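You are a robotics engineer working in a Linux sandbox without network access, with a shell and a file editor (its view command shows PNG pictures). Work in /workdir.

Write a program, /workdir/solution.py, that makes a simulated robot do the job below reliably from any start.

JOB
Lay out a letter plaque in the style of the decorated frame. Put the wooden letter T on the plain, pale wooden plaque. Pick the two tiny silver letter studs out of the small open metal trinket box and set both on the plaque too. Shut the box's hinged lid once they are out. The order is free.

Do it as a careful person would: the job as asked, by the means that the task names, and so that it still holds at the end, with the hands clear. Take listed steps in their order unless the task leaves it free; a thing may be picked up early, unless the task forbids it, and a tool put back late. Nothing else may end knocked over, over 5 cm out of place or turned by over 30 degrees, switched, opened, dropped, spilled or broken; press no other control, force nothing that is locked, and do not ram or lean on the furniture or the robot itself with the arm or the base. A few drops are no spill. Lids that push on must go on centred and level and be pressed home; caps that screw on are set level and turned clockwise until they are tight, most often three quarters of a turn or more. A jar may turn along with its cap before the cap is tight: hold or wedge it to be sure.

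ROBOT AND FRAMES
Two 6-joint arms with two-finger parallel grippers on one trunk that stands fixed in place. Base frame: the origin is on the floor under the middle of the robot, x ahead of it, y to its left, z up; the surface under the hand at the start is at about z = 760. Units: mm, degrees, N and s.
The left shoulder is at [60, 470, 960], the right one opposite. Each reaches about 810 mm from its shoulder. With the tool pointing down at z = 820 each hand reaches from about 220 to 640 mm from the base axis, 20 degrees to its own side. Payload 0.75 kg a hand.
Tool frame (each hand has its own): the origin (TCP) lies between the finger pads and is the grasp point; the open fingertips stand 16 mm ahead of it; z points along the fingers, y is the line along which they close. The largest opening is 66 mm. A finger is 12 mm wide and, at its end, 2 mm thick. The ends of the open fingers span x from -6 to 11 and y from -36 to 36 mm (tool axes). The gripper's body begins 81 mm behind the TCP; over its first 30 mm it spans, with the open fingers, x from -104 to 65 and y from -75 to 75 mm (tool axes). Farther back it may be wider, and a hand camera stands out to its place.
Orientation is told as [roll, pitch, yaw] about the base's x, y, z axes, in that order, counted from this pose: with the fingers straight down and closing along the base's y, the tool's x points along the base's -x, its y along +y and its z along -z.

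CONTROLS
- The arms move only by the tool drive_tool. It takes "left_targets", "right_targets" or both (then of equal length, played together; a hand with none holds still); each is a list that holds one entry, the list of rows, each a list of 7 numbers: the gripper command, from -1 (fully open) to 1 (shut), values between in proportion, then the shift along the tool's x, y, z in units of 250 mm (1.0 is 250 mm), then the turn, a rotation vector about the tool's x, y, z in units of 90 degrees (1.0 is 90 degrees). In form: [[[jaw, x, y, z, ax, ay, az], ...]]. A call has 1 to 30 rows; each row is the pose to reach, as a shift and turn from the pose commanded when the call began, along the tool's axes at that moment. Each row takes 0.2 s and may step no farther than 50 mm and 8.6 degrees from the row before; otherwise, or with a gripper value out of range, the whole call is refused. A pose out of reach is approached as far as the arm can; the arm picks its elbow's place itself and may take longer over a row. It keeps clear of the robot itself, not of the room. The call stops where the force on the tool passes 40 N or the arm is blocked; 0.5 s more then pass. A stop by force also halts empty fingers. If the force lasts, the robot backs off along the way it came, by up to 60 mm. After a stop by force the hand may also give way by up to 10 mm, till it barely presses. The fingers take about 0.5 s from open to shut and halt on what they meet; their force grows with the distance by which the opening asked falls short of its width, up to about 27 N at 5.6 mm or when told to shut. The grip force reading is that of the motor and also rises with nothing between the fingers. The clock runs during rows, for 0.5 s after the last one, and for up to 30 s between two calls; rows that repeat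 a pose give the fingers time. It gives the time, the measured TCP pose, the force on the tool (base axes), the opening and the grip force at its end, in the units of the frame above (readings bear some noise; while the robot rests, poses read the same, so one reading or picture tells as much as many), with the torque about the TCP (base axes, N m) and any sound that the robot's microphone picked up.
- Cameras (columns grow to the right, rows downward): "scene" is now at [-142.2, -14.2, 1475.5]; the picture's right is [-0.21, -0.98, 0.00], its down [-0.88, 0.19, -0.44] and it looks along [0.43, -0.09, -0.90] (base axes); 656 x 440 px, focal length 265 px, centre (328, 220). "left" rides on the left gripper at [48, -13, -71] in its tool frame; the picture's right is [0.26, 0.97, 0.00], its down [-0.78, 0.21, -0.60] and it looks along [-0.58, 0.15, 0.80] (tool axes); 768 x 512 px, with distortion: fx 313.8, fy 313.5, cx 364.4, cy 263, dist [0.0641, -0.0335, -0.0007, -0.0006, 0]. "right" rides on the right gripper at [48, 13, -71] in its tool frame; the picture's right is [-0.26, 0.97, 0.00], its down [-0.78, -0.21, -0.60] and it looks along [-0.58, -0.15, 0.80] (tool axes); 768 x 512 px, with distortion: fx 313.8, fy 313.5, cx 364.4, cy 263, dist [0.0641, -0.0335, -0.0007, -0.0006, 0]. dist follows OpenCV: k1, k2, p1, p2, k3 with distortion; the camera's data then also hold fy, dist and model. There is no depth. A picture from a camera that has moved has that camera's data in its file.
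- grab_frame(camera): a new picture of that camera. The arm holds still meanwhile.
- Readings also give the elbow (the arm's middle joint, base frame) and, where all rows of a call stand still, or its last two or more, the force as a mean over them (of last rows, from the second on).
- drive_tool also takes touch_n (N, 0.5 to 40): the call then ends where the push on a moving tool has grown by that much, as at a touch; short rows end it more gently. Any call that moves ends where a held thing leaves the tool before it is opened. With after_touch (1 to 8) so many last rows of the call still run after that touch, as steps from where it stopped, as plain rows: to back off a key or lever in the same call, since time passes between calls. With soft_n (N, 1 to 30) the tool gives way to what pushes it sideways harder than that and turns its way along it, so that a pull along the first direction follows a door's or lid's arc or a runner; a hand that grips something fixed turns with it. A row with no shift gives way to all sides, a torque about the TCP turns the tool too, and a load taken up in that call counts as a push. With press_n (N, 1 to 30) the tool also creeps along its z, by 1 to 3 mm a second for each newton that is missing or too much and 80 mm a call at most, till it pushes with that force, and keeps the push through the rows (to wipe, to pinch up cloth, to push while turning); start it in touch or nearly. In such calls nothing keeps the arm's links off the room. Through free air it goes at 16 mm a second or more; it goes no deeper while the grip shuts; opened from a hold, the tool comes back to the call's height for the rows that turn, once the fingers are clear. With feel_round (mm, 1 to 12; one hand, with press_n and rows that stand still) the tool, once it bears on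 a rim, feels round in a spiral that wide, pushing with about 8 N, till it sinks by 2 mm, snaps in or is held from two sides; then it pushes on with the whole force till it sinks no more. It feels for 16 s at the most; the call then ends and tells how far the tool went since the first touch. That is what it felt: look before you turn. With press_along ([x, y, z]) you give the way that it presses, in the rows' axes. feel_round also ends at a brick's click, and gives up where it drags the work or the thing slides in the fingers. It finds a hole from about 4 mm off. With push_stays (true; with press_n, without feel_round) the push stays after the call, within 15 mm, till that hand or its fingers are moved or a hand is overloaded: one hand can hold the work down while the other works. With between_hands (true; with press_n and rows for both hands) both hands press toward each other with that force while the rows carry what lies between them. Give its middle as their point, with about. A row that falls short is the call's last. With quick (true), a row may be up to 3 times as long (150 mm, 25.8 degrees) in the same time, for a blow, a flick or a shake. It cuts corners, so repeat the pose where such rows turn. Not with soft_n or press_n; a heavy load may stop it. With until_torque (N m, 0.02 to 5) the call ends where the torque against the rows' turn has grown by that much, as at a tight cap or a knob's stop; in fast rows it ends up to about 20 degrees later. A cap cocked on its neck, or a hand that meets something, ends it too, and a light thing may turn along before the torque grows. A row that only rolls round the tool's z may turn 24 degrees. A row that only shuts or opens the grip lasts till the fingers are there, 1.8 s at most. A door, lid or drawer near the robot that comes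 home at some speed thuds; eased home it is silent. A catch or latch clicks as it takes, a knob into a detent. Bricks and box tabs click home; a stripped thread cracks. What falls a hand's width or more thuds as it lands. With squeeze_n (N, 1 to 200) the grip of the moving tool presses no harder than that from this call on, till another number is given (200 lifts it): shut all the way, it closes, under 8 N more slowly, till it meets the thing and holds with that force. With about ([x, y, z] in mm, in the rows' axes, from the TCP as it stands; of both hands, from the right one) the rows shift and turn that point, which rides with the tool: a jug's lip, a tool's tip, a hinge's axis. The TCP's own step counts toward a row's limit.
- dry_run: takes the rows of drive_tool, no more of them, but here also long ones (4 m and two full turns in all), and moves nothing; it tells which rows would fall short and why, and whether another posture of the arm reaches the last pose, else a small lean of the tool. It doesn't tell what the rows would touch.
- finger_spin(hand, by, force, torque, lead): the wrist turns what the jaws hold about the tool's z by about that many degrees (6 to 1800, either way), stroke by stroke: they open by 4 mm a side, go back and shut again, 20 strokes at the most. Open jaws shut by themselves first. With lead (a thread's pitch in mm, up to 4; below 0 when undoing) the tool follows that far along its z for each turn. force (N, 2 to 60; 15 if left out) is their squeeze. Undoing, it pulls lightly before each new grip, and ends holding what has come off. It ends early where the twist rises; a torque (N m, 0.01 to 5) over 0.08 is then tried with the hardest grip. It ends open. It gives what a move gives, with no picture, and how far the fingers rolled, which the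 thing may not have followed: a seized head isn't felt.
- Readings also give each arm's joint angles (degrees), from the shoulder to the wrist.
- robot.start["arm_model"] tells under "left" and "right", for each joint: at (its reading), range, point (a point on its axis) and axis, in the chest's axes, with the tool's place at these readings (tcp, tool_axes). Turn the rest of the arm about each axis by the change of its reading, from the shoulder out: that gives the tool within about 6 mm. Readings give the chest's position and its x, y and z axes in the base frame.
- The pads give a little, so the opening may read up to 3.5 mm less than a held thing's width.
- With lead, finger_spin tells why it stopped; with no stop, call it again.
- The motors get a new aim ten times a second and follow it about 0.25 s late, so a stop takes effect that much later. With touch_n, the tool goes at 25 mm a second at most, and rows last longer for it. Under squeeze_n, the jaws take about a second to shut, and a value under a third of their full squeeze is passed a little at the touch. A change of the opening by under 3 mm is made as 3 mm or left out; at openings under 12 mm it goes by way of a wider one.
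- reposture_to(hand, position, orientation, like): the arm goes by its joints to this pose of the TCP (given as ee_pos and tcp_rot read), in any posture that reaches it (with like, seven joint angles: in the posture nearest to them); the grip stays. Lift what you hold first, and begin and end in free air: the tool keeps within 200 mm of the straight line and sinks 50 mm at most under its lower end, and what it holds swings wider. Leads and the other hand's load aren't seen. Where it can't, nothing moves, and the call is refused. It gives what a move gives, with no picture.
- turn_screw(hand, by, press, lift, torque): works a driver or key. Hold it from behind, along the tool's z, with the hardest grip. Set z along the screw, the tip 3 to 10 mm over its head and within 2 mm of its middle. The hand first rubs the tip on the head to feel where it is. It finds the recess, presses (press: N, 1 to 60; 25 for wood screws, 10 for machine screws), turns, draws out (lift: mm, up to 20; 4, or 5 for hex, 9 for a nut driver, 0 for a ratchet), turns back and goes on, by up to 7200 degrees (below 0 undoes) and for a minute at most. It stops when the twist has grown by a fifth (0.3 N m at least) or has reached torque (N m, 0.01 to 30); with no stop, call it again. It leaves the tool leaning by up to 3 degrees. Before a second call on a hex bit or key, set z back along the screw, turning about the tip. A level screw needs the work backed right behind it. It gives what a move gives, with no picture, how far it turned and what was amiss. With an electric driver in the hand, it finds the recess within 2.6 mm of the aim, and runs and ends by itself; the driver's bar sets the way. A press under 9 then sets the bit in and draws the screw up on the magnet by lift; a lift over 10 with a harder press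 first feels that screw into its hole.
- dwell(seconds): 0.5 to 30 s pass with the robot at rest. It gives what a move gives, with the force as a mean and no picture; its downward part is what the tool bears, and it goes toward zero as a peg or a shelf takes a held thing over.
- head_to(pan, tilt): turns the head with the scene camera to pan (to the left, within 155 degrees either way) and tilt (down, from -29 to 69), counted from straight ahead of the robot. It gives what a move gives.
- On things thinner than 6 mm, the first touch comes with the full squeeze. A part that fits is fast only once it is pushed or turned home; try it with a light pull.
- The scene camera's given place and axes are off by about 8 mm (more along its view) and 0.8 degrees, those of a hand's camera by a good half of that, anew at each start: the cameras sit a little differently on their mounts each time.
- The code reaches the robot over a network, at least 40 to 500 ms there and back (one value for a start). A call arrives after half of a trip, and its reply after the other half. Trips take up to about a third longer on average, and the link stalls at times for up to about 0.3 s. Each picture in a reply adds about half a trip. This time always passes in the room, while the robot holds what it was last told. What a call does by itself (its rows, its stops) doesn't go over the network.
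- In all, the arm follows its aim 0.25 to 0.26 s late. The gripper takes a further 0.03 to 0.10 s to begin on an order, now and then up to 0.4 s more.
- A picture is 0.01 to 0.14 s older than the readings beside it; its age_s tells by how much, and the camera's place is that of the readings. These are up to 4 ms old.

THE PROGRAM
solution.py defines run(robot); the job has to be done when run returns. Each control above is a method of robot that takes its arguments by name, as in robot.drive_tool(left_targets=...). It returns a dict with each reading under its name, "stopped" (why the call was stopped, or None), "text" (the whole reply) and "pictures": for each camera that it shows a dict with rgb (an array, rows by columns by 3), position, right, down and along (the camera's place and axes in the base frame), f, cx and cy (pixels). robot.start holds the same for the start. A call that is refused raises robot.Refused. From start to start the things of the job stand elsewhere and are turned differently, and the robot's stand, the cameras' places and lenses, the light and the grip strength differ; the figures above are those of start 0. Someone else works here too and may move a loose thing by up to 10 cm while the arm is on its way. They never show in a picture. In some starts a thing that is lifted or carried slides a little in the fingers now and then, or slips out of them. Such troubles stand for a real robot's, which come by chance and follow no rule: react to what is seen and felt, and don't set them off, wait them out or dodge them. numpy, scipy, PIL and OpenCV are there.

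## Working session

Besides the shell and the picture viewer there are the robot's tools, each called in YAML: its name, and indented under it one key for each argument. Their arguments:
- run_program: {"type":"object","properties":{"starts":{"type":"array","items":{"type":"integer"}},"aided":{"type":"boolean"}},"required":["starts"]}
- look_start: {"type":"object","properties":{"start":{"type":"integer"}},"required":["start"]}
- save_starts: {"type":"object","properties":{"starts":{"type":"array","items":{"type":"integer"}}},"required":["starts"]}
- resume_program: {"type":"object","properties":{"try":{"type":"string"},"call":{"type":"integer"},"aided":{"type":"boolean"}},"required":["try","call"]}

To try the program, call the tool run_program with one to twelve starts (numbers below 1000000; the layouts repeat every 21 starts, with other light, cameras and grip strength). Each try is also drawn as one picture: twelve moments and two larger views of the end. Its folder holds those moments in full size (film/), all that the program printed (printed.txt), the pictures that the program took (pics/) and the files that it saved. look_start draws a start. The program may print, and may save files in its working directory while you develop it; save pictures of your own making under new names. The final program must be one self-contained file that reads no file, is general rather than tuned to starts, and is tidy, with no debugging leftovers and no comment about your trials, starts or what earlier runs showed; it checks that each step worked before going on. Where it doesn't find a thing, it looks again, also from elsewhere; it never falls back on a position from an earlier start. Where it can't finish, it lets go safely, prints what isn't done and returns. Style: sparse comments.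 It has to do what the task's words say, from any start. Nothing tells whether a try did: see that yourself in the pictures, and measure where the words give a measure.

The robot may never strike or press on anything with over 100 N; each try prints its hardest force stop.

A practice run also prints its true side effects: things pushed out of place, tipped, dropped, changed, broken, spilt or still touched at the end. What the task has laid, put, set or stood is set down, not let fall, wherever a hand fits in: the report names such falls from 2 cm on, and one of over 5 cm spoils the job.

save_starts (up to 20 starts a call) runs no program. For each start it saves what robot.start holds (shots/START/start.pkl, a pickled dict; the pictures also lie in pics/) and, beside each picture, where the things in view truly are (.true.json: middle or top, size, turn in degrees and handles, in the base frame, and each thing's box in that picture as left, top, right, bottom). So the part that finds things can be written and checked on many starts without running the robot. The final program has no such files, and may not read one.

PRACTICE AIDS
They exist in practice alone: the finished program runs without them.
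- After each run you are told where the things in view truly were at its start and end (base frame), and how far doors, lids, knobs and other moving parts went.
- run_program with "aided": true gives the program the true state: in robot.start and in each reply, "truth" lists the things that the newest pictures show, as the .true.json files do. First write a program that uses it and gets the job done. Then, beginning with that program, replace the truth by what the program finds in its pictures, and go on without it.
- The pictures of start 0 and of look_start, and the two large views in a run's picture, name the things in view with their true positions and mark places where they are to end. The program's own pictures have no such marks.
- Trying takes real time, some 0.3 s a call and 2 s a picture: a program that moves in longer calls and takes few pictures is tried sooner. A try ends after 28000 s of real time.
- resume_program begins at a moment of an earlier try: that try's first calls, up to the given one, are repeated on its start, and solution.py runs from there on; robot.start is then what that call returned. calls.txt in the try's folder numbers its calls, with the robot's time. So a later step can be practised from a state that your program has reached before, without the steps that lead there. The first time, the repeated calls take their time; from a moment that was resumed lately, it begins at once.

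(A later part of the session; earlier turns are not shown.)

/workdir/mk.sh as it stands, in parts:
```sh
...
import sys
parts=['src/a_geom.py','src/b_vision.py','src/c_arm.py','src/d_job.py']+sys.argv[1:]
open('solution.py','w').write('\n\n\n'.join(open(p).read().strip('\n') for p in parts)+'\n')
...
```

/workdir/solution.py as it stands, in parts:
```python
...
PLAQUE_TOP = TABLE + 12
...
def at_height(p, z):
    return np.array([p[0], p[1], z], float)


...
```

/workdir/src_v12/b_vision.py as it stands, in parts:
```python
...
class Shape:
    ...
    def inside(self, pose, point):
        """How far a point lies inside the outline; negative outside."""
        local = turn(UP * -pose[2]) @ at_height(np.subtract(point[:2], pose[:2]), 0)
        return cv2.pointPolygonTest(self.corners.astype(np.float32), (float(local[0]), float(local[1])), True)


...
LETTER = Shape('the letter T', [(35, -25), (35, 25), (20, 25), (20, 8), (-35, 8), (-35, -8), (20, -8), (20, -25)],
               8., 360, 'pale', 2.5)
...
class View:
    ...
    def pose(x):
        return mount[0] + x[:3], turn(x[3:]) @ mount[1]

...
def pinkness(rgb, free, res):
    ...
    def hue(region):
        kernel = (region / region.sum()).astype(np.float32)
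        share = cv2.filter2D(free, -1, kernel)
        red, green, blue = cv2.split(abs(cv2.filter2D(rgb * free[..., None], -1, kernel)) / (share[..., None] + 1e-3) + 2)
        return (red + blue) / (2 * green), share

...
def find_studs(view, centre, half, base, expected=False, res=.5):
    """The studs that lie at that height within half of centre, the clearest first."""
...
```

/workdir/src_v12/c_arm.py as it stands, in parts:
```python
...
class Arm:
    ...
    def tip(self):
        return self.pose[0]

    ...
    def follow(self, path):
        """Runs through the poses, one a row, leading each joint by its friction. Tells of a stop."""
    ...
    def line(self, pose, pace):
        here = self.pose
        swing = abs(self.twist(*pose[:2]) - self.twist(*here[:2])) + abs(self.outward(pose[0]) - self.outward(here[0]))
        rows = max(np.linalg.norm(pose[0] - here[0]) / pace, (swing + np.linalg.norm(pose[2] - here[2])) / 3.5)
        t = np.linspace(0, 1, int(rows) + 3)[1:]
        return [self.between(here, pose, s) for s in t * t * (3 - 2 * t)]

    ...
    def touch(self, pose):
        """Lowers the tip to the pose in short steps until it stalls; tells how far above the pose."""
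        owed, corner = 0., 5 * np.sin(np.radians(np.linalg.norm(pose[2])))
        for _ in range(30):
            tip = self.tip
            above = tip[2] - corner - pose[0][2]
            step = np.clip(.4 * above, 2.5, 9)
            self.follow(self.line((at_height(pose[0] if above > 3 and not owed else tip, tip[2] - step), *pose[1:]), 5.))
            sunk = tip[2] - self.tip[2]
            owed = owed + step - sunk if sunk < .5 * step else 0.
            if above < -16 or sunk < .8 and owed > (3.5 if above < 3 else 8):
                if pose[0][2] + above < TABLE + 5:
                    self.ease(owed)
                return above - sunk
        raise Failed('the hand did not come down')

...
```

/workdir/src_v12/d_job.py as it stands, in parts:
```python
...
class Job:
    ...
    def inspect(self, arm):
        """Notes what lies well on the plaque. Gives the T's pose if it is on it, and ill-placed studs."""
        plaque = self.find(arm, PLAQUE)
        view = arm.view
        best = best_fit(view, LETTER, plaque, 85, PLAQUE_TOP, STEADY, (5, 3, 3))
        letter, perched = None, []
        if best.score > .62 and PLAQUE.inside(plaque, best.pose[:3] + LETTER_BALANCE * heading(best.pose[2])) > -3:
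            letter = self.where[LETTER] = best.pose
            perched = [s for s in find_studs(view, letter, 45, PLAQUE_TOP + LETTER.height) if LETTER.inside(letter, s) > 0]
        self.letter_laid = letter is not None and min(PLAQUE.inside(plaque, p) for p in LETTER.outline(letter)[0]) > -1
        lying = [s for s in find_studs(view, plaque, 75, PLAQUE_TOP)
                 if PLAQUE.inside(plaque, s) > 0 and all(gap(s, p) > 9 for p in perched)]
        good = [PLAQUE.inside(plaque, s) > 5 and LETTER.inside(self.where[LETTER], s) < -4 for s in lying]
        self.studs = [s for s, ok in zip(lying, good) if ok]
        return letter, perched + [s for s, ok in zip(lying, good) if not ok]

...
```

```bash
cd /workdir && sed -n '340p;594p;811p' solution.py && python - <<'P'
def sub(path, old, new):
    s=open(path).read(); assert s.count(old)==1,(path,old,s.count(old)); open(path,'w').write(s.replace(old,new))
sub('src/b_vision.py', '''        red, green, blue = cv2.split(abs(cv2.filter2D(rgb * free[..., None], -1, kernel)) / (share[..., None] + 1e-3) + 2)
''', '''        total = abs(cv2.filter2D(rgb * free[..., None], -1, kernel))
        red, green, blue = cv2.split(total / (share[..., None] + 1e-3) + 2)
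''')
sub('src/c_arm.py', '''            self.follow(self.line((at_height(pose[0] if above > 3 and not owed else tip, tip[2] - step), *pose[1:]), 5.))
''', '''            aim = at_height(pose[0] if above > 3 and not owed else tip, tip[2] - step)
            self.follow(self.line((aim, *pose[1:]), 5.))
''')
sub('src/d_job.py', '''            perched = [s for s in find_studs(view, letter, 45, PLAQUE_TOP + LETTER.height) if LETTER.inside(letter, s) > 0]
''', '''            perched = [s for s in find_studs(view, letter, 45, PLAQUE_TOP + LETTER.height)
                       if LETTER.inside(letter, s) > 0]
''')
P
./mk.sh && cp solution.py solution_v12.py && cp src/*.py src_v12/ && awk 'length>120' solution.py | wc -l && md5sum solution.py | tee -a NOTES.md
```

```text
        red, green, blue = cv2.split(abs(cv2.filter2D(rgb * free[..., None], -1, kernel)) / (share[..., None] + 1e-3) + 2)
            self.follow(self.line((at_height(pose[0] if above > 3 and not owed else tip, tip[2] - step), *pose[1:]), 5.))
            perched = [s for s in find_studs(view, letter, 45, PLAQUE_TOP + LETTER.height) if LETTER.inside(letter, s) > 0]
0
82db3c3587e8714c8ee44be5ec18929c  solution.py
```

run_program:
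  starts: [210,211,212,213,217,218,219,221,222,225,226]

```text
start 210: the program ran to its end; ended at 275 s after 161 calls; force stops 0; side effects: none; picture: runs/020_start210/film.png
truly, at the start (base frame, mm): wooden letter T middle [307.0, 171.0, 764.0], turned -89.0 degrees; wooden plaque middle [370.0, 35.0, 766.0], turned 41.0 degrees; letter stud middle [386.0, -86.0, 771.0], turned -90.0 degrees; letter stud middle [378.0, -111.0, 771.0], turned -90.0 degrees; trinket box lid middle [409.0, -55.0, 816.0], turned to 105.0 degrees (shut 0.0, open 105.0); trinket box middle [390.0, -100.0, 770.0], turned -90.0 degrees; hole press lever middle [516.0, -360.0, 895.0], turned to -0.0 degrees (shut 0.0, open 30.0); chipboard scrap middle [490.0, -151.0, 761.0], turned -65.0 degrees; chipboard scrap middle [482.0, -280.0, 761.0], turned -20.0 degrees; self-adhesive rose middle [570.0, -230.0, 766.0], turned -16.0 degrees; hole press pin middle [565.0, -360.0, 830.0], slid to -0.0 (shut 0.0, open 22.0); waxed backing card middle [580.0, -208.0, 760.0], turned -98.0 degrees; self-adhesive rose middle [590.0, -185.0, 766.0], turned -53.0 degrees; chipboard scrap middle [551.0, 289.0, 761.0], turned -105.0 degrees; hole press middle [552.0, -360.0, 810.0], turned -90.0 degrees; pink craft mat middle [608.0, 50.0, 761.0], turned -103.0 degrees
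truly, at the end (base frame, mm): wooden letter T middle [373.0, 35.0, 776.0], turned -139.0 degrees; wooden plaque middle [369.0, 36.0, 766.0], turned 41.0 degrees; letter stud middle [343.0, 15.0, 774.0], turned -105.0 degrees; letter stud middle [329.0, 35.0, 774.0], turned -11.0 degrees; trinket box lid middle [397.0, -102.0, 783.0], turned to -0.0 degrees (shut 0.0, open 105.0); hole press lever middle [516.0, -360.0, 895.0], turned to -0.0 degrees (shut 0.0, open 30.0); embosser crank middle [493.0, -640.0, 872.0], turned to 0.0 degrees (shut 0.0, open 720.0); rubber stamp middle [500.0, 490.0, 774.0], turned -90.0 degrees; ink pad middle [540.0, 380.0, 768.0], turned -90.0 degrees; hole press pin middle [565.0, -360.0, 830.0], slid to -0.0 (shut 0.0, open 22.0); chipboard scrap middle [482.0, -280.0, 761.0], turned -20.0 degrees; rubber stamp middle [555.0, 490.0, 774.0], turned -85.0 degrees; hole press middle [552.0, -360.0, 810.0], turned -90.0 degrees; right desk drawer middle [381.0, -500.0, 653.0], slid to 0.0 (shut 0.0, open 320.0); chipboard scrap middle [551.0, 289.0, 761.0], turned -105.0 degrees; embosser bed middle [575.0, -578.0, 798.0], slid to 0.0 (shut 0.0, open 120.0)
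truly, parts that move: trinket box lid turns from 0 (shut) to 105 (open) degrees: 105 at the start, -0 to 105 on the way, -0 at the end; hole press lever turns from 0 (shut) to 30 (open) degrees: -0 at the start, -0 to -0 on the way, -0 at the end; hole press pin slides from 0 (shut) to 22 (open) mm: -0 at the start, -0 to -0 on the way, -0 at the end; embosser crank turns from 0 (shut) to 720 (open) degrees: 0 at the start, 0 to 0 on the way, 0 at the end; embosser bed slides from 0 (shut) to 120 (open) mm: 0 at the start, 0 to 0 on the way, 0 at the end; roller yoke slides from 0 (shut) to 3 (open) mm: -0 at the start, -0 to -0 on the way, -0 at the end; left desk drawer slides from 0 (shut) to 320 (open) mm: 0 at the start, 0 to 0 on the way, 0 at the end; right desk drawer slides from 0 (shut) to 320 (open) mm: 0 at the start, 0 to 0 on the way, 0 at the end
Done.

start 211: the program ran to its end; ended at 277 s after 155 calls; force stops 0; side effects: none; picture: runs/020_start211/film.png
truly, at the start (base frame, mm): wooden letter T middle [451.0, 223.0, 764.0], turned 140.0 degrees; wooden plaque middle [440.0, -68.0, 766.0], turned -131.0 degrees; letter stud middle [486.0, -186.0, 771.0], turned -90.0 degrees; letter stud middle [478.0, -211.0, 771.0], turned -90.0 degrees; trinket box lid middle [509.0, -155.0, 816.0], turned to 105.0 degrees (shut 0.0, open 105.0); hole press lever middle [616.0, -460.0, 895.0], turned to -0.0 degrees (shut 0.0, open 30.0); trinket box middle [490.0, -200.0, 770.0], turned -90.0 degrees; chipboard scrap middle [590.0, -251.0, 761.0], turned -65.0 degrees; chipboard scrap middle [582.0, -380.0, 761.0], turned -20.0 degrees; hole press pin middle [665.0, -460.0, 830.0], slid to -0.0 (shut 0.0, open 22.0);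 self-adhesive rose middle [670.0, -330.0, 766.0], turned -16.0 degrees; waxed backing card middle [680.0, -308.0, 760.0], turned -98.0 degrees; self-adhesive rose middle [690.0, -285.0, 766.0], turned -53.0 degrees; hole press middle [652.0, -460.0, 810.0], turned -90.0 degrees; chipboard scrap middle [781.0, -364.0, 761.0], turned -130.0 degrees
truly, at the end (base frame, mm): wooden letter T middle [438.0, -67.0, 776.0], turned 50.0 degrees; wooden plaque middle [438.0, -65.0, 766.0], turned -131.0 degrees; letter stud middle [421.0, -92.0, 774.0], turned -123.0 degrees; letter stud middle [460.0, -51.0, 774.0], turned -87.0 degrees; trinket box lid middle [497.0, -201.0, 783.0], turned to -0.0 degrees (shut 0.0, open 105.0); hole press lever middle [616.0, -460.0, 895.0], turned to -0.0 degrees (shut 0.0, open 30.0); chipboard scrap middle [582.0, -380.0, 761.0], turned -20.0 degrees; rubber stamp middle [600.0, 390.0, 774.0], turned -90.0 degrees; trinket box middle [497.0, -201.0, 770.0], turned -90.0 degrees; hole press pin middle [665.0, -460.0, 830.0], slid to -0.0 (shut 0.0, open 22.0); left desk drawer middle [482.0, 500.0, 653.0], slid to 0.0 (shut 0.0, open 320.0); rubber stamp middle [655.0, 390.0, 774.0], turned -85.0 degrees; ink pad middle [640.0, 280.0, 768.0], turned -90.0 degrees; hole press middle [652.0, -460.0, 810.0], turned -90.0 degrees
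truly, parts that move: trinket box lid turns from 0 (shut) to 105 (open) degrees: 105 at the start, -0 to 105 on the way, -0 at the end; hole press lever turns from 0 (shut) to 30 (open) degrees: -0 at the start, -0 to -0 on the way, -0 at the end; hole press pin slides from 0 (shut) to 22 (open) mm: -0 at the start, -0 to -0 on the way, -0 at the end; left desk drawer slides from 0 (shut) to 320 (open) mm: 0 at the start, 0 to 0 on the way, 0 at the end; right desk drawer slides from 0 (shut) to 320 (open) mm: 0 at the start, 0 to 0 on the way, 0 at the end; middle desk drawer slides from 0 (shut) to 320 (open) mm: 0 at the start, 0 to 0 on the way, 0 at the end
Done.

start 212: the program ran to its end; ended at 282 s after 155 calls; force stops 0; side effects: none; picture: runs/020_start212/film.png
truly, at the start (base frame, mm): wooden letter T middle [451.0, 180.0, 764.0], turned 6.0 degrees; wooden plaque middle [481.0, 24.0, 766.0], turned 55.0 degrees; letter stud middle [486.0, -186.0, 771.0], turned -90.0 degrees; letter stud middle [478.0, -211.0, 771.0], turned -90.0 degrees; trinket box lid middle [509.0, -155.0, 816.0], turned to 105.0 degrees (shut 0.0, open 105.0); chipboard scrap middle [651.0, 189.0, 761.0], turned -105.0 degrees; trinket box middle [490.0, -200.0, 770.0], turned -90.0 degrees; ink pad middle [640.0, 280.0, 768.0], turned -90.0 degrees; middle desk drawer middle [481.0, -50.0, 653.0], slid to 0.0 (shut 0.0, open 320.0); chipboard scrap middle [716.0, 203.0, 761.0], turned -40.0 degrees; pink craft mat middle [708.0, -50.0, 761.0], turned -103.0 degrees; hole press lever middle [616.0, -460.0, 895.0], turned to -0.0 degrees (shut 0.0, open 30.0); chipboard scrap middle [590.0, -251.0, 761.0], turned -65.0 degrees; rubber stamp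 middle [600.0, 390.0, 774.0], turned -90.0 degrees; chipboard scrap middle [582.0, -380.0, 761.0], turned -20.0 degrees; rubber stamp middle [655.0, 390.0, 774.0], turned -85.0 degrees
truly, at the end (base frame, mm): wooden letter T middle [482.0, 22.0, 776.0], turned 55.0 degrees; wooden plaque middle [481.0, 24.0, 766.0], turned 55.0 degrees; letter stud middle [468.0, -2.0, 774.0], turned -119.0 degrees; letter stud middle [438.0, 5.0, 774.0], turned -81.0 degrees; trinket box lid middle [493.0, -202.0, 783.0], turned to -0.0 degrees (shut 0.0, open 105.0); hole press lever middle [616.0, -460.0, 895.0], turned to -0.0 degrees (shut 0.0, open 30.0); chipboard scrap middle [582.0, -380.0, 761.0], turned -20.0 degrees; trinket box middle [493.0, -202.0, 770.0], turned -89.0 degrees; rubber stamp middle [600.0, 390.0, 774.0], turned -90.0 degrees; hole press pin middle [665.0, -460.0, 830.0], slid to -0.0 (shut 0.0, open 22.0); chipboard scrap middle [590.0, -251.0, 761.0], turned -65.0 degrees; left desk drawer middle [482.0, 500.0, 653.0], slid to 0.0 (shut 0.0, open 320.0); rubber stamp middle [655.0, 390.0, 774.0], turned -85.0 degrees; ink pad middle [640.0, 280.0, 768.0], turned -90.0 degrees; hole press middle [652.0, -460.0, 810.0], turned -90.0 degrees; right desk drawer middle [481.0, -600.0, 653.0], slid to 0.0 (shut 0.0, open 320.0)
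truly, parts that move: trinket box lid turns from 0 (shut) to 105 (open) degrees: 105 at the start, -0 to 105 on the way, -0 at the end; middle desk drawer slides from 0 (shut) to 320 (open) mm: 0 at the start, 0 to 0 on the way, 0 at the end; hole press lever turns from 0 (shut) to 30 (open) degrees: -0 at the start, -0 to -0 on the way, -0 at the end; left desk drawer slides from 0 (shut) to 320 (open) mm: 0 at the start, 0 to 0 on the way, 0 at the end; hole press pin slides from 0 (shut) to 22 (open) mm: -0 at the start, -0 to -0 on the way, -0 at the end; pencil box lid turns from 0 (shut) to 100 (open) degrees: -0 at the start, -0 to -0 on the way, -0 at the end; right desk drawer slides from 0 (shut) to 320 (open) mm: 0 at the start, 0 to 0 on the way, 0 at the end
Done.

start 213: the program ran to its end; ended at 352 s after 177 calls; force stops 0; side effects: none; picture: runs/020_start213/film.png
truly, at the start (base frame, mm): wooden letter T middle [359.0, 224.0, 764.0], turned 130.0 degrees; wooden plaque middle [339.0, 87.0, 766.0], turned 53.0 degrees; letter stud middle [436.0, -36.0, 771.0], turned -90.0 degrees; letter stud middle [428.0, -61.0, 771.0], turned -90.0 degrees; trinket box lid middle [459.0, -5.0, 816.0], turned to 105.0 degrees (shut 0.0, open 105.0); trinket box middle [440.0, -50.0, 770.0], turned -90.0 degrees; chipboard scrap middle [540.0, -101.0, 761.0], turned -65.0 degrees; chipboard scrap middle [532.0, -230.0, 761.0], turned -20.0 degrees; hole press lever middle [566.0, -310.0, 895.0], turned to -0.0 degrees (shut 0.0, open 30.0); self-adhesive rose middle [620.0, -180.0, 766.0], turned -16.0 degrees; waxed backing card middle [630.0, -158.0, 760.0], turned -98.0 degrees; self-adhesive rose middle [640.0, -135.0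, 766.0], turned -53.0 degrees; middle desk drawer middle [431.0, 100.0, 653.0], slid to 0.0 (shut 0.0, open 320.0); hole press middle [602.0, -310.0, 810.0], turned -90.0 degrees; pink craft mat middle [658.0, 100.0, 761.0], turned -103.0 degrees; sequin pot lid middle [693.0, 52.0, 778.0], turned -90.0 degrees
truly, at the end (base frame, mm): wooden letter T middle [340.0, 84.0, 776.0], turned 52.0 degrees; wooden plaque middle [338.0, 88.0, 766.0], turned 53.0 degrees; letter stud middle [326.0, 60.0, 774.0], turned -113.0 degrees; letter stud middle [365.0, 110.0, 774.0], turned -73.0 degrees; trinket box lid middle [443.0, -50.0, 783.0], turned to -0.0 degrees (shut 0.0, open 105.0); hole press lever middle [566.0, -310.0, 895.0], turned to -0.0 degrees (shut 0.0, open 30.0); embosser crank middle [543.0, -590.0, 872.0], turned to 0.0 degrees (shut 0.0, open 720.0); rubber stamp middle [550.0, 540.0, 774.0], turned -90.0 degrees; ink pad middle [590.0, 430.0, 768.0], turned -90.0 degrees; hole press pin middle [615.0, -310.0, 830.0], slid to -0.0 (shut 0.0, open 22.0); right desk drawer middle [431.0, -450.0, 653.0], slid to 0.0 (shut 0.0, open 320.0); chipboard scrap middle [532.0, -230.0, 761.0], turned -20.0 degrees; roller yoke middle [625.0, -590.0, 842.0], slid to -0.0 (shut 0.0, open 3.0); embosser bed middle [625.0, -528.0, 798.0], slid to 0.0 (shut 0.0, open 120.0); hole press middle [602.0, -310.0, 810.0], turned -90.0 degrees; chipboard scrap middle [601.0, 339.0, 761.0], turned -105.0 degrees
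truly, parts that move: trinket box lid turns from 0 (shut) to 105 (open) degrees: 105 at the start, -0 to 105 on the way, -0 at the end; hole press lever turns from 0 (shut) to 30 (open) degrees: -0 at the start, -0 to -0 on the way, -0 at the end; middle desk drawer slides from 0 (shut) to 320 (open) mm: 0 at the start, 0 to 0 on the way, 0 at the end; right desk drawer slides from 0 (shut) to 320 (open) mm: 0 at the start, 0 to 0 on the way, 0 at the end; roller yoke slides from 0 (shut) to 3 (open) mm: -0 at the start, -0 to -0 on the way, -0 at the end; embosser bed slides from 0 (shut) to 120 (open) mm: 0 at the start, 0 to 0 on the way, 0 at the end; embosser roller turns from 0 (shut) to 360 (open) degrees: -0 at the start, -0 to -0 on the way, -0 at the end; pencil box lid turns from 0 (shut) to 100 (open) degrees: -0 at the start, -0 to -0 on the way, -0 at the end
Done.

start 217: the program ran to its end; ended at 311 s after 173 calls; force stops 0; side effects: none; picture: runs/020_start217/film.png
truly, at the start (base frame, mm): wooden letter T middle [307.0, 165.0, 764.0], turned 141.0 degrees; wooden plaque middle [384.0, 27.0, 766.0], turned 109.0 degrees; letter stud middle [386.0, -86.0, 771.0], turned -90.0 degrees; letter stud middle [378.0, -111.0, 771.0], turned -90.0 degrees; trinket box lid middle [409.0, -55.0, 816.0], turned to 105.0 degrees (shut 0.0, open 105.0); hole press lever middle [516.0, -360.0, 895.0], turned to -0.0 degrees (shut 0.0, open 30.0); hole press pin middle [565.0, -360.0, 830.0], slid to -0.0 (shut 0.0, open 22.0); chipboard scrap middle [482.0, -279.0, 761.0], turned -20.0 degrees; hole press middle [553.0, -360.0, 810.0], turned -90.0 degrees; self-adhesive rose middle [570.0, -230.0, 766.0], turned -16.0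 degrees; chipboard scrap middle [490.0, -151.0, 761.0], turned -65.0 degrees; waxed backing card middle [580.0, -207.0, 760.0], turned -98.0 degrees; self-adhesive rose middle [590.0, -185.0, 766.0], turned -53.0 degrees; chipboard scrap middle [551.0, 289.0, 761.0], turned -105.0 degrees; trinket box middle [390.0, -100.0, 770.0], turned -90.0 degrees; pink craft mat middle [608.0, 50.0, 761.0], turned -103.0 degrees
truly, at the end (base frame, mm): wooden letter T middle [385.0, 24.0, 776.0], turned 110.0 degrees; wooden plaque middle [384.0, 25.0, 766.0], turned 109.0 degrees; letter stud middle [372.0, 61.0, 774.0], turned -135.0 degrees; letter stud middle [398.0, 74.0, 774.0], turned -133.0 degrees; trinket box lid middle [398.0, -102.0, 783.0], turned to -0.0 degrees (shut 0.0, open 105.0); hole press lever middle [516.0, -360.0, 895.0], turned to -0.0 degrees (shut 0.0, open 30.0); embosser crank middle [493.0, -640.0, 872.0], turned to 0.0 degrees (shut 0.0, open 720.0); hole press pin middle [565.0, -360.0, 830.0], slid to -0.0 (shut 0.0, open 22.0); rubber stamp middle [500.0, 490.0, 774.0], turned -90.0 degrees; ink pad middle [540.0, 380.0, 768.0], turned -90.0 degrees; chipboard scrap middle [482.0, -279.0, 761.0], turned -20.0 degrees; hole press middle [553.0, -360.0, 810.0], turned -90.0 degrees; rubber stamp middle [555.0, 490.0, 774.0], turned -85.0 degrees; embosser bed middle [575.0, -578.0, 798.0], slid to 0.0 (shut 0.0, open 120.0); roller yoke middle [575.0, -640.0, 842.0], slid to -0.0 (shut 0.0, open 3.0); right desk drawer middle [381.0, -500.0, 653.0], slid to 0.0 (shut 0.0, open 320.0)
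truly, parts that move: trinket box lid turns from 0 (shut) to 105 (open) degrees: 105 at the start, -0 to 105 on the way, -0 at the end; hole press lever turns from 0 (shut) to 30 (open) degrees: -0 at the start, -0 to -0 on the way, -0 at the end; hole press pin slides from 0 (shut) to 22 (open) mm: -0 at the start, -0 to -0 on the way, -0 at the end; embosser crank turns from 0 (shut) to 720 (open) degrees: 0 at the start, 0 to 0 on the way, 0 at the end; embosser bed slides from 0 (shut) to 120 (open) mm: 0 at the start, 0 to 0 on the way, 0 at the end; roller yoke slides from 0 (shut) to 3 (open) mm: -0 at the start, -0 to -0 on the way, -0 at the end; pencil box lid turns from 0 (shut) to 100 (open) degrees: -0 at the start, -0 to -0 on the way, -0 at the end; right desk drawer slides from 0 (shut) to 320 (open) mm: 0 at the start, 0 to 0 on the way, 0 at the end
Done.

start 218: the program ran to its end; ended at 261 s after 158 calls; force stops 0; side effects: none; picture: runs/020_start218/film.png
truly, at the start (base frame, mm): wooden letter T middle [476.0, 221.0, 764.0], turned -82.0 degrees; wooden plaque middle [444.0, 57.0, 766.0], turned -134.0 degrees; letter stud middle [486.0, -86.0, 771.0], turned -90.0 degrees; letter stud middle [478.0, -111.0, 771.0], turned -90.0 degrees; trinket box lid middle [509.0, -55.0, 816.0], turned to 105.0 degrees (shut 0.0, open 105.0); trinket box middle [490.0, -100.0, 770.0], turned -90.0 degrees; chipboard scrap middle [590.0, -151.0, 761.0], turned -65.0 degrees; hole press lever middle [616.0, -360.0, 895.0], turned to -0.0 degrees (shut 0.0, open 30.0); chipboard scrap middle [582.0, -280.0, 761.0], turned -20.0 degrees; self-adhesive rose middle [670.0, -230.0, 766.0], turned -16.0 degrees; hole press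 pin middle [665.0, -360.0, 830.0], slid to -0.0 (shut 0.0, open 22.0); waxed backing card middle [680.0, -208.0, 760.0], turned -98.0 degrees; self-adhesive rose middle [690.0, -185.0, 766.0], turned -53.0 degrees; hole press middle [652.0, -360.0, 810.0], turned -90.0 degrees; middle desk drawer middle [481.0, 50.0, 653.0], slid to 0.0 (shut 0.0, open 320.0)
truly, at the end (base frame, mm): wooden letter T middle [443.0, 60.0, 776.0], turned -135.0 degrees; wooden plaque middle [443.0, 61.0, 766.0], turned -135.0 degrees; letter stud middle [419.0, 44.0, 774.0], turned -120.0 degrees; letter stud middle [428.0, 17.0, 774.0], turned -83.0 degrees; trinket box lid middle [497.0, -101.0, 783.0], turned to -0.0 degrees (shut 0.0, open 105.0); hole press lever middle [616.0, -360.0, 895.0], turned to -0.0 degrees (shut 0.0, open 30.0); embosser crank middle [593.0, -640.0, 872.0], turned to 0.0 degrees (shut 0.0, open 720.0); rubber stamp middle [600.0, 490.0, 774.0], turned -90.0 degrees; chipboard scrap middle [582.0, -280.0, 761.0], turned -20.0 degrees; right desk drawer middle [481.0, -500.0, 653.0], slid to 0.0 (shut 0.0, open 320.0); ink pad middle [640.0, 380.0, 768.0], turned -90.0 degrees; hole press pin middle [665.0, -360.0, 830.0], slid to -0.0 (shut 0.0, open 22.0); rubber stamp middle [655.0, 490.0, 774.0], turned -85.0 degrees; hole press middle [652.0, -360.0, 810.0], turned -90.0 degrees
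truly, parts that move: trinket box lid turns from 0 (shut) to 105 (open) degrees: 105 at the start, -0 to 105 on the way, -0 at the end; hole press lever turns from 0 (shut) to 30 (open) degrees: -0 at the start, -0 to -0 on the way, -0 at the end; hole press pin slides from 0 (shut) to 22 (open) mm: -0 at the start, -0 to -0 on the way, -0 at the end; middle desk drawer slides from 0 (shut) to 320 (open) mm: 0 at the start, 0 to 0 on the way, 0 at the end; embosser crank turns from 0 (shut) to 720 (open) degrees: 0 at the start, 0 to 0 on the way, 0 at the end; right desk drawer slides from 0 (shut) to 320 (open) mm: 0 at the start, 0 to 0 on the way, 0 at the end; left desk drawer slides from 0 (shut) to 320 (open) mm: 0 at the start, 0 to 0 on the way, 0 at the end
Done.

start 219: the program ran to its end; ended at 246 s after 152 calls; force stops 0; side effects: none; picture: runs/020_start219/film.png
truly, at the start (base frame, mm): wooden letter T middle [325.0, 200.0, 764.0], turned 140.0 degrees; wooden plaque middle [435.0, 57.0, 766.0], turned 1.0 degrees; letter stud middle [436.0, -136.0, 771.0], turned -90.0 degrees; letter stud middle [428.0, -161.0, 771.0], turned -90.0 degrees; trinket box lid middle [459.0, -105.0, 816.0], turned to 105.0 degrees (shut 0.0, open 105.0); trinket box middle [440.0, -150.0, 770.0], turned -90.0 degrees; hole press lever middle [566.0, -410.0, 895.0], turned to -0.0 degrees (shut 0.0, open 30.0); chipboard scrap middle [540.0, -201.0, 761.0], turned -65.0 degrees; chipboard scrap middle [532.0, -330.0, 761.0], turned -20.0 degrees; self-adhesive rose middle [620.0, -280.0, 766.0], turned -16.0 degrees; hole press pin middle [615.0, -410.0, 830.0], slid to -0.0 (shut 0.0, open 22.0); waxed backing card middle [630.0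, -258.0, 760.0], turned -98.0 degrees; self-adhesive rose middle [640.0, -235.0, 766.0], turned -53.0 degrees; middle desk drawer middle [431.0, 0.0, 653.0], slid to 0.0 (shut 0.0, open 320.0); chipboard scrap middle [601.0, 239.0, 761.0], turned -105.0 degrees; pink craft mat middle [658.0, 0.0, 761.0], turned -103.0 degrees
truly, at the end (base frame, mm): wooden letter T middle [436.0, 62.0, 776.0], turned -178.0 degrees; wooden plaque middle [435.0, 57.0, 766.0], turned 1.0 degrees; trinket box lid middle [448.0, -151.0, 783.0], turned to -0.0 degrees (shut 0.0, open 105.0); hole press lever middle [566.0, -410.0, 895.0], turned to -0.0 degrees (shut 0.0, open 30.0); rubber stamp middle [550.0, 440.0, 774.0], turned -90.0 degrees; chipboard scrap middle [532.0, -330.0, 761.0], turned -20.0 degrees; hole press pin middle [615.0, -410.0, 830.0], slid to -0.0 (shut 0.0, open 22.0); ink pad middle [590.0, 330.0, 768.0], turned -90.0 degrees; rubber stamp middle [605.0, 440.0, 774.0], turned -85.0 degrees; hole press middle [602.0, -410.0, 810.0], turned -90.0 degrees; trinket box middle [448.0, -151.0, 770.0], turned -90.0 degrees; right desk drawer middle [431.0, -550.0, 653.0], slid to 0.0 (shut 0.0, open 320.0); left desk drawer middle [432.0, 550.0, 653.0], slid to 0.0 (shut 0.0, open 320.0); chipboard scrap middle [540.0, -201.0, 761.0], turned -65.0 degrees; chipboard scrap middle [601.0, 239.0, 761.0], turned -105.0 degrees; self-adhesive rose middle [620.0, -280.0, 766.0], turned -16.0 degrees
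truly, parts that move: trinket box lid turns from 0 (shut) to 105 (open) degrees: 105 at the start, -0 to 105 on the way, -0 at the end; hole press lever turns from 0 (shut) to 30 (open) degrees: -0 at the start, -0 to -0 on the way, -0 at the end; hole press pin slides from 0 (shut) to 22 (open) mm: -0 at the start, -0 to -0 on the way, -0 at the end; middle desk drawer slides from 0 (shut) to 320 (open) mm: 0 at the start, 0 to 0 on the way, 0 at the end; embosser crank turns from 0 (shut) to 720 (open) degrees: 0 at the start, 0 to 0 on the way, 0 at the end; left desk drawer slides from 0 (shut) to 320 (open) mm: 0 at the start, 0 to 0 on the way, 0 at the end; right desk drawer slides from 0 (shut) to 320 (open) mm: 0 at the start, 0 to 0 on the way, 0 at the end
Setback: it slipped out of the fingers
Done.

start 221: the program ran to its end; ended at 674 s after 336 calls; force stops 0; side effects: none; picture: runs/020_start221/film.png
truly, at the start (base frame, mm): wooden letter T middle [373.0, 117.0, 764.0], turned -113.0 degrees; wooden plaque middle [461.0, -33.0, 766.0], turned -3.0 degrees; letter stud middle [486.0, -186.0, 771.0], turned -90.0 degrees; letter stud middle [478.0, -211.0, 771.0], turned -90.0 degrees; trinket box lid middle [509.0, -155.0, 816.0], turned to 105.0 degrees (shut 0.0, open 105.0); trinket box middle [490.0, -200.0, 770.0], turned -90.0 degrees; chipboard scrap middle [590.0, -251.0, 761.0], turned -65.0 degrees; hole press lever middle [616.0, -460.0, 895.0], turned to -0.0 degrees (shut 0.0, open 30.0); middle desk drawer middle [481.0, -50.0, 653.0], slid to 0.0 (shut 0.0, open 320.0); chipboard scrap middle [582.0, -380.0, 761.0], turned -20.0 degrees; chipboard scrap middle [651.0, 189.0, 761.0], turned -105.0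 degrees; ink pad middle [640.0, 280.0, 768.0], turned -90.0 degrees; self-adhesive rose middle [670.0, -330.0, 766.0], turned -16.0 degrees; pink craft mat middle [708.0, -50.0, 761.0], turned -103.0 degrees; waxed backing card middle [680.0, -308.0, 760.0], turned -98.0 degrees; self-adhesive rose middle [690.0, -285.0, 766.0], turned -53.0 degrees
truly, at the end (base frame, mm): wooden letter T middle [606.0, 349.0, 771.0], turned -104.0 degrees; wooden plaque middle [459.0, -32.0, 766.0], turned -3.0 degrees; letter stud middle [450.0, -53.0, 774.0], turned -117.0 degrees; letter stud middle [431.0, -25.0, 774.0], turned -82.0 degrees; trinket box lid middle [500.0, -201.0, 783.0], turned to -0.0 degrees (shut 0.0, open 105.0); hole press lever middle [616.0, -460.0, 895.0], turned to -0.0 degrees (shut 0.0, open 30.0); chipboard scrap middle [582.0, -380.0, 761.0], turned -20.0 degrees; rubber stamp middle [601.0, 407.0, 774.0], turned -92.0 degrees; hole press pin middle [665.0, -460.0, 830.0], slid to -0.0 (shut 0.0, open 22.0); left desk drawer middle [482.0, 500.0, 653.0], slid to 0.0 (shut 0.0, open 320.0); rubber stamp middle [656.0, 390.0, 774.0], turned -82.0 degrees; hole press middle [652.0, -460.0, 810.0], turned -90.0 degrees; ink pad middle [645.0, 273.0, 768.0], turned -92.0 degrees; right desk drawer middle [481.0, -600.0, 653.0], slid to 0.0 (shut 0.0, open 320.0)
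truly, parts that move: trinket box lid turns from 0 (shut) to 105 (open) degrees: 105 at the start, -0 to 105 on the way, -0 at the end; hole press lever turns from 0 (shut) to 30 (open) degrees: -0 at the start, -0 to -0 on the way, -0 at the end; middle desk drawer slides from 0 (shut) to 320 (open) mm: 0 at the start, 0 to 0 on the way, 0 at the end; left desk drawer slides from 0 (shut) to 320 (open) mm: 0 at the start, 0 to 0 on the way, 0 at the end; hole press pin slides from 0 (shut) to 22 (open) mm: -0 at the start, -0 to -0 on the way, -0 at the end; right desk drawer slides from 0 (shut) to 320 (open) mm: 0 at the start, 0 to 0 on the way, 0 at the end; pencil box lid turns from 0 (shut) to 100 (open) degrees: -0 at the start, -0 to -0 on the way, -0 at the end; frame strut turns from 0 (shut) to 60 (open) degrees: 59.8 at the start, 59.8 to 59.8 on the way, 59.8 at the end
Setback: the plaque was not found
Setback: a pose is out of reach
Setback: a pose is out of reach
Setback: a pose is out of reach
Setback: a pose is out of reach
Setback: a pose is out of reach
Setback: a pose is out of reach
Setback: a pose is out of reach
Setback: a pose is out of reach
Setback: a pose is out of reach
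Setback: a pose is out of reach
Setback: a pose is out of reach
Not done: the letter T is not on the plaque

start 222: the program ran to its end; ended at 277 s after 163 calls; force stops 0; side effects: none; picture: runs/020_start222/film.png
truly, at the start (base frame, mm): wooden letter T middle [491.0, 198.0, 764.0], turned 162.0 degrees; wooden plaque middle [349.0, 147.0, 766.0], turned 99.0 degrees; letter stud middle [436.0, -86.0, 771.0], turned -90.0 degrees; letter stud middle [428.0, -111.0, 771.0], turned -90.0 degrees; trinket box lid middle [459.0, -55.0, 816.0], turned to 105.0 degrees (shut 0.0, open 105.0); trinket box middle [440.0, -100.0, 770.0], turned -90.0 degrees; chipboard scrap middle [540.0, -151.0, 761.0], turned -65.0 degrees; hole press lever middle [566.0, -360.0, 895.0], turned to -0.0 degrees (shut 0.0, open 30.0); chipboard scrap middle [532.0, -280.0, 761.0], turned -20.0 degrees; self-adhesive rose middle [620.0, -230.0, 766.0], turned -16.0 degrees; middle desk drawer middle [431.0, 50.0, 653.0], slid to 0.0 (shut 0.0, open 320.0); waxed backing card middle [630.0, -208.0, 760.0], turned -98.0 degrees; self-adhesive rose middle [640.0, -185.0, 766.0], turned -53.0 degrees; chipboard scrap middle [601.0, 289.0, 761.0], turned -105.0 degrees; ink pad middle [590.0, 380.0, 768.0], turned -90.0 degrees; pink craft mat middle [658.0, 50.0, 761.0], turned -103.0 degrees
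truly, at the end (base frame, mm): wooden letter T middle [348.0, 148.0, 776.0], turned 99.0 degrees; wooden plaque middle [350.0, 148.0, 766.0], turned 99.0 degrees; letter stud middle [358.0, 119.0, 774.0], turned -105.0 degrees; letter stud middle [335.0, 104.0, 774.0], turned -39.0 degrees; trinket box lid middle [443.0, -100.0, 783.0], turned to -0.0 degrees (shut 0.0, open 105.0); hole press lever middle [566.0, -360.0, 895.0], turned to -0.0 degrees (shut 0.0, open 30.0); rubber stamp middle [550.0, 490.0, 774.0], turned -90.0 degrees; hole press pin middle [615.0, -360.0, 830.0], slid to -0.0 (shut 0.0, open 22.0); chipboard scrap middle [532.0, -280.0, 761.0], turned -20.0 degrees; ink pad middle [590.0, 380.0, 768.0], turned -90.0 degrees; right desk drawer middle [431.0, -500.0, 653.0], slid to 0.0 (shut 0.0, open 320.0); hole press middle [602.0, -360.0, 810.0], turned -90.0 degrees; rubber stamp middle [605.0, 490.0, 774.0], turned -85.0 degrees; embosser bed middle [625.0, -578.0, 798.0], slid to 0.0 (shut 0.0, open 120.0); trinket box middle [443.0, -100.0, 770.0], turned -91.0 degrees; chipboard scrap middle [601.0, 289.0, 761.0], turned -105.0 degrees
truly, parts that move: trinket box lid turns from 0 (shut) to 105 (open) degrees: 105 at the start, -0 to 105 on the way, -0 at the end; hole press lever turns from 0 (shut) to 30 (open) degrees: -0 at the start, -0 to -0 on the way, -0 at the end; middle desk drawer slides from 0 (shut) to 320 (open) mm: 0 at the start, 0 to 0 on the way, 0 at the end; embosser crank turns from 0 (shut) to 720 (open) degrees: 0 at the start, 0 to 0 on the way, 0 at the end; right desk drawer slides from 0 (shut) to 320 (open) mm: 0 at the start, 0 to 0 on the way, 0 at the end; embosser bed slides from 0 (shut) to 120 (open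) mm: 0 at the start, 0 to 0 on the way, 0 at the end; left desk drawer slides from 0 (shut) to 320 (open) mm: 0 at the start, 0 to 0 on the way, 0 at the end; hole press pin slides from 0 (shut) to 22 (open) mm: -0 at the start, -0 to -0 on the way, -0 at the end
Done.

start 225: the program ran to its end; ended at 260 s after 155 calls; force stops 0; side effects: none; picture: runs/020_start225/film.png
truly, at the start (base frame, mm): wooden letter T middle [378.0, 199.0, 764.0], turned -63.0 degrees; wooden plaque middle [294.0, -77.0, 766.0], turned 116.0 degrees; letter stud middle [386.0, -186.0, 771.0], turned -90.0 degrees; letter stud middle [378.0, -211.0, 771.0], turned -90.0 degrees; trinket box lid middle [409.0, -155.0, 816.0], turned to 105.0 degrees (shut 0.0, open 105.0); trinket box middle [390.0, -200.0, 770.0], turned -90.0 degrees; chipboard scrap middle [490.0, -251.0, 761.0], turned -65.0 degrees; hole press lever middle [516.0, -460.0, 895.0], turned to -0.0 degrees (shut 0.0, open 30.0); chipboard scrap middle [482.0, -380.0, 761.0], turned -20.0 degrees; self-adhesive rose middle [570.0, -330.0, 766.0], turned -16.0 degrees; self-adhesive rose middle [590.0, -285.0, 766.0], turned -53.0 degrees; waxed backing card middle [580.0, -308.0, 760.0], turned -98.0 degrees; hole press pin middle [565.0, -460.0, 830.0], slid to -0.0 (shut 0.0, open 22.0); hole press middle [552.0, -460.0, 810.0], turned -90.0 degrees; sequin pot lid middle [643.0, -98.0, 778.0], turned -90.0 degrees; pink craft mat middle [608.0, -50.0, 761.0], turned -103.0 degrees
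truly, at the end (base frame, mm): wooden letter T middle [288.0, -67.0, 776.0], turned -154.0 degrees; wooden plaque middle [295.0, -78.0, 766.0], turned 116.0 degrees; letter stud middle [309.0, -51.0, 774.0], turned -139.0 degrees; letter stud middle [264.0, -76.0, 774.0], turned -101.0 degrees; trinket box lid middle [395.0, -199.0, 783.0], turned to -0.0 degrees (shut 0.0, open 105.0); hole press lever middle [516.0, -460.0, 895.0], turned to -0.0 degrees (shut 0.0, open 30.0); rubber stamp middle [500.0, 390.0, 774.0], turned -90.0 degrees; chipboard scrap middle [482.0, -380.0, 761.0], turned -20.0 degrees; hole press pin middle [565.0, -460.0, 830.0], slid to -0.0 (shut 0.0, open 22.0); trinket box middle [395.0, -199.0, 770.0], turned -90.0 degrees; rubber stamp middle [555.0, 390.0, 774.0], turned -85.0 degrees; hole press middle [552.0, -460.0, 810.0], turned -90.0 degrees; ink pad middle [540.0, 280.0, 768.0], turned -90.0 degrees; chipboard scrap middle [490.0, -251.0, 761.0], turned -65.0 degrees; self-adhesive rose middle [570.0, -330.0, 766.0], turned -16.0 degrees; embosser crank middle [493.0, -740.0, 872.0], turned to 0.0 degrees (shut 0.0, open 720.0)
truly, parts that move: trinket box lid turns from 0 (shut) to 105 (open) degrees: 105 at the start, -0 to 105 on the way, -0 at the end; hole press lever turns from 0 (shut) to 30 (open) degrees: -0 at the start, -0 to -0 on the way, -0 at the end; hole press pin slides from 0 (shut) to 22 (open) mm: -0 at the start, -0 to -0 on the way, -0 at the end; left desk drawer slides from 0 (shut) to 320 (open) mm: 0 at the start, 0 to 0 on the way, 0 at the end; middle desk drawer slides from 0 (shut) to 320 (open) mm: 0 at the start, 0 to 0 on the way, 0 at the end; right desk drawer slides from 0 (shut) to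 320 (open) mm: 0 at the start, 0 to 0 on the way, 0 at the end; embosser crank turns from 0 (shut) to 720 (open) degrees: 0 at the start, 0 to 0 on the way, 0 at the end
Done.

start 226: the program ran to its end; ended at 327 s after 178 calls; force stops 0; side effects: none; picture: runs/020_start226/film.png
truly, at the start (base frame, mm): wooden letter T middle [449.0, 250.0, 764.0], turned -37.0 degrees; wooden plaque middle [406.0, 15.0, 766.0], turned 166.0 degrees; letter stud middle [436.0, -86.0, 771.0], turned -90.0 degrees; letter stud middle [428.0, -111.0, 771.0], turned -90.0 degrees; trinket box lid middle [459.0, -55.0, 816.0], turned to 105.0 degrees (shut 0.0, open 105.0); hole press lever middle [566.0, -360.0, 895.0], turned to -0.0 degrees (shut 0.0, open 30.0); trinket box middle [440.0, -100.0, 770.0], turned -90.0 degrees; chipboard scrap middle [532.0, -280.0, 761.0], turned -20.0 degrees; chipboard scrap middle [540.0, -151.0, 761.0], turned -65.0 degrees; hole press pin middle [615.0, -360.0, 830.0], slid to -0.0 (shut 0.0, open 22.0); middle desk drawer middle [431.0, 50.0, 653.0], slid to 0.0 (shut 0.0, open 320.0); self-adhesive rose middle [620.0, -230.0, 766.0], turned -16.0 degrees; waxed backing card middle [630.0, -208.0, 760.0], turned -98.0 degrees; hole press middle [602.0, -360.0, 810.0], turned -90.0 degrees; self-adhesive rose middle [640.0, -185.0, 766.0], turned -53.0 degrees; pink craft mat middle [658.0, 50.0, 761.0], turned -103.0 degrees
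truly, at the end (base frame, mm): wooden letter T middle [411.0, 13.0, 776.0], turned -13.0 degrees; wooden plaque middle [411.0, 15.0, 766.0], turned 167.0 degrees; letter stud middle [378.0, 22.0, 774.0], turned -107.0 degrees; letter stud middle [375.0, -2.0, 774.0], turned -47.0 degrees; trinket box lid middle [445.0, -101.0, 783.0], turned to -0.0 degrees (shut 0.0, open 105.0); hole press lever middle [566.0, -360.0, 895.0], turned to -0.0 degrees (shut 0.0, open 30.0); embosser crank middle [543.0, -640.0, 872.0], turned to 0.0 degrees (shut 0.0, open 720.0); rubber stamp middle [550.0, 490.0, 774.0], turned -90.0 degrees; hole press pin middle [615.0, -360.0, 830.0], slid to -0.0 (shut 0.0, open 22.0); chipboard scrap middle [532.0, -280.0, 761.0], turned -20.0 degrees; ink pad middle [590.0, 380.0, 768.0], turned -90.0 degrees; right desk drawer middle [431.0, -500.0, 653.0], slid to 0.0 (shut 0.0, open 320.0); hole press middle [602.0, -360.0, 810.0], turned -90.0 degrees; rubber stamp middle [605.0, 490.0, 774.0], turned -85.0 degrees; embosser bed middle [625.0, -578.0, 798.0], slid to 0.0 (shut 0.0, open 120.0); chipboard scrap middle [601.0, 289.0, 761.0], turned -105.0 degrees
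truly, parts that move: trinket box lid turns from 0 (shut) to 105 (open) degrees: 105 at the start, -0 to 105 on the way, -0 at the end; hole press lever turns from 0 (shut) to 30 (open) degrees: -0 at the start, -0 to -0 on the way, -0 at the end; hole press pin slides from 0 (shut) to 22 (open) mm: -0 at the start, -0 to -0 on the way, -0 at the end; middle desk drawer slides from 0 (shut) to 320 (open) mm: 0 at the start, 0 to 0 on the way, 0 at the end; embosser crank turns from 0 (shut) to 720 (open) degrees: 0 at the start, 0 to 0 on the way, 0 at the end; right desk drawer slides from 0 (shut) to 320 (open) mm: 0 at the start, 0 to 0 on the way, 0 at the end; embosser bed slides from 0 (shut) to 120 (open) mm: 0 at the start, 0 to 0 on the way, 0 at the end; left desk drawer slides from 0 (shut) to 320 (open) mm: 0 at the start, 0 to 0 on the way, 0 at the end
Done.
```

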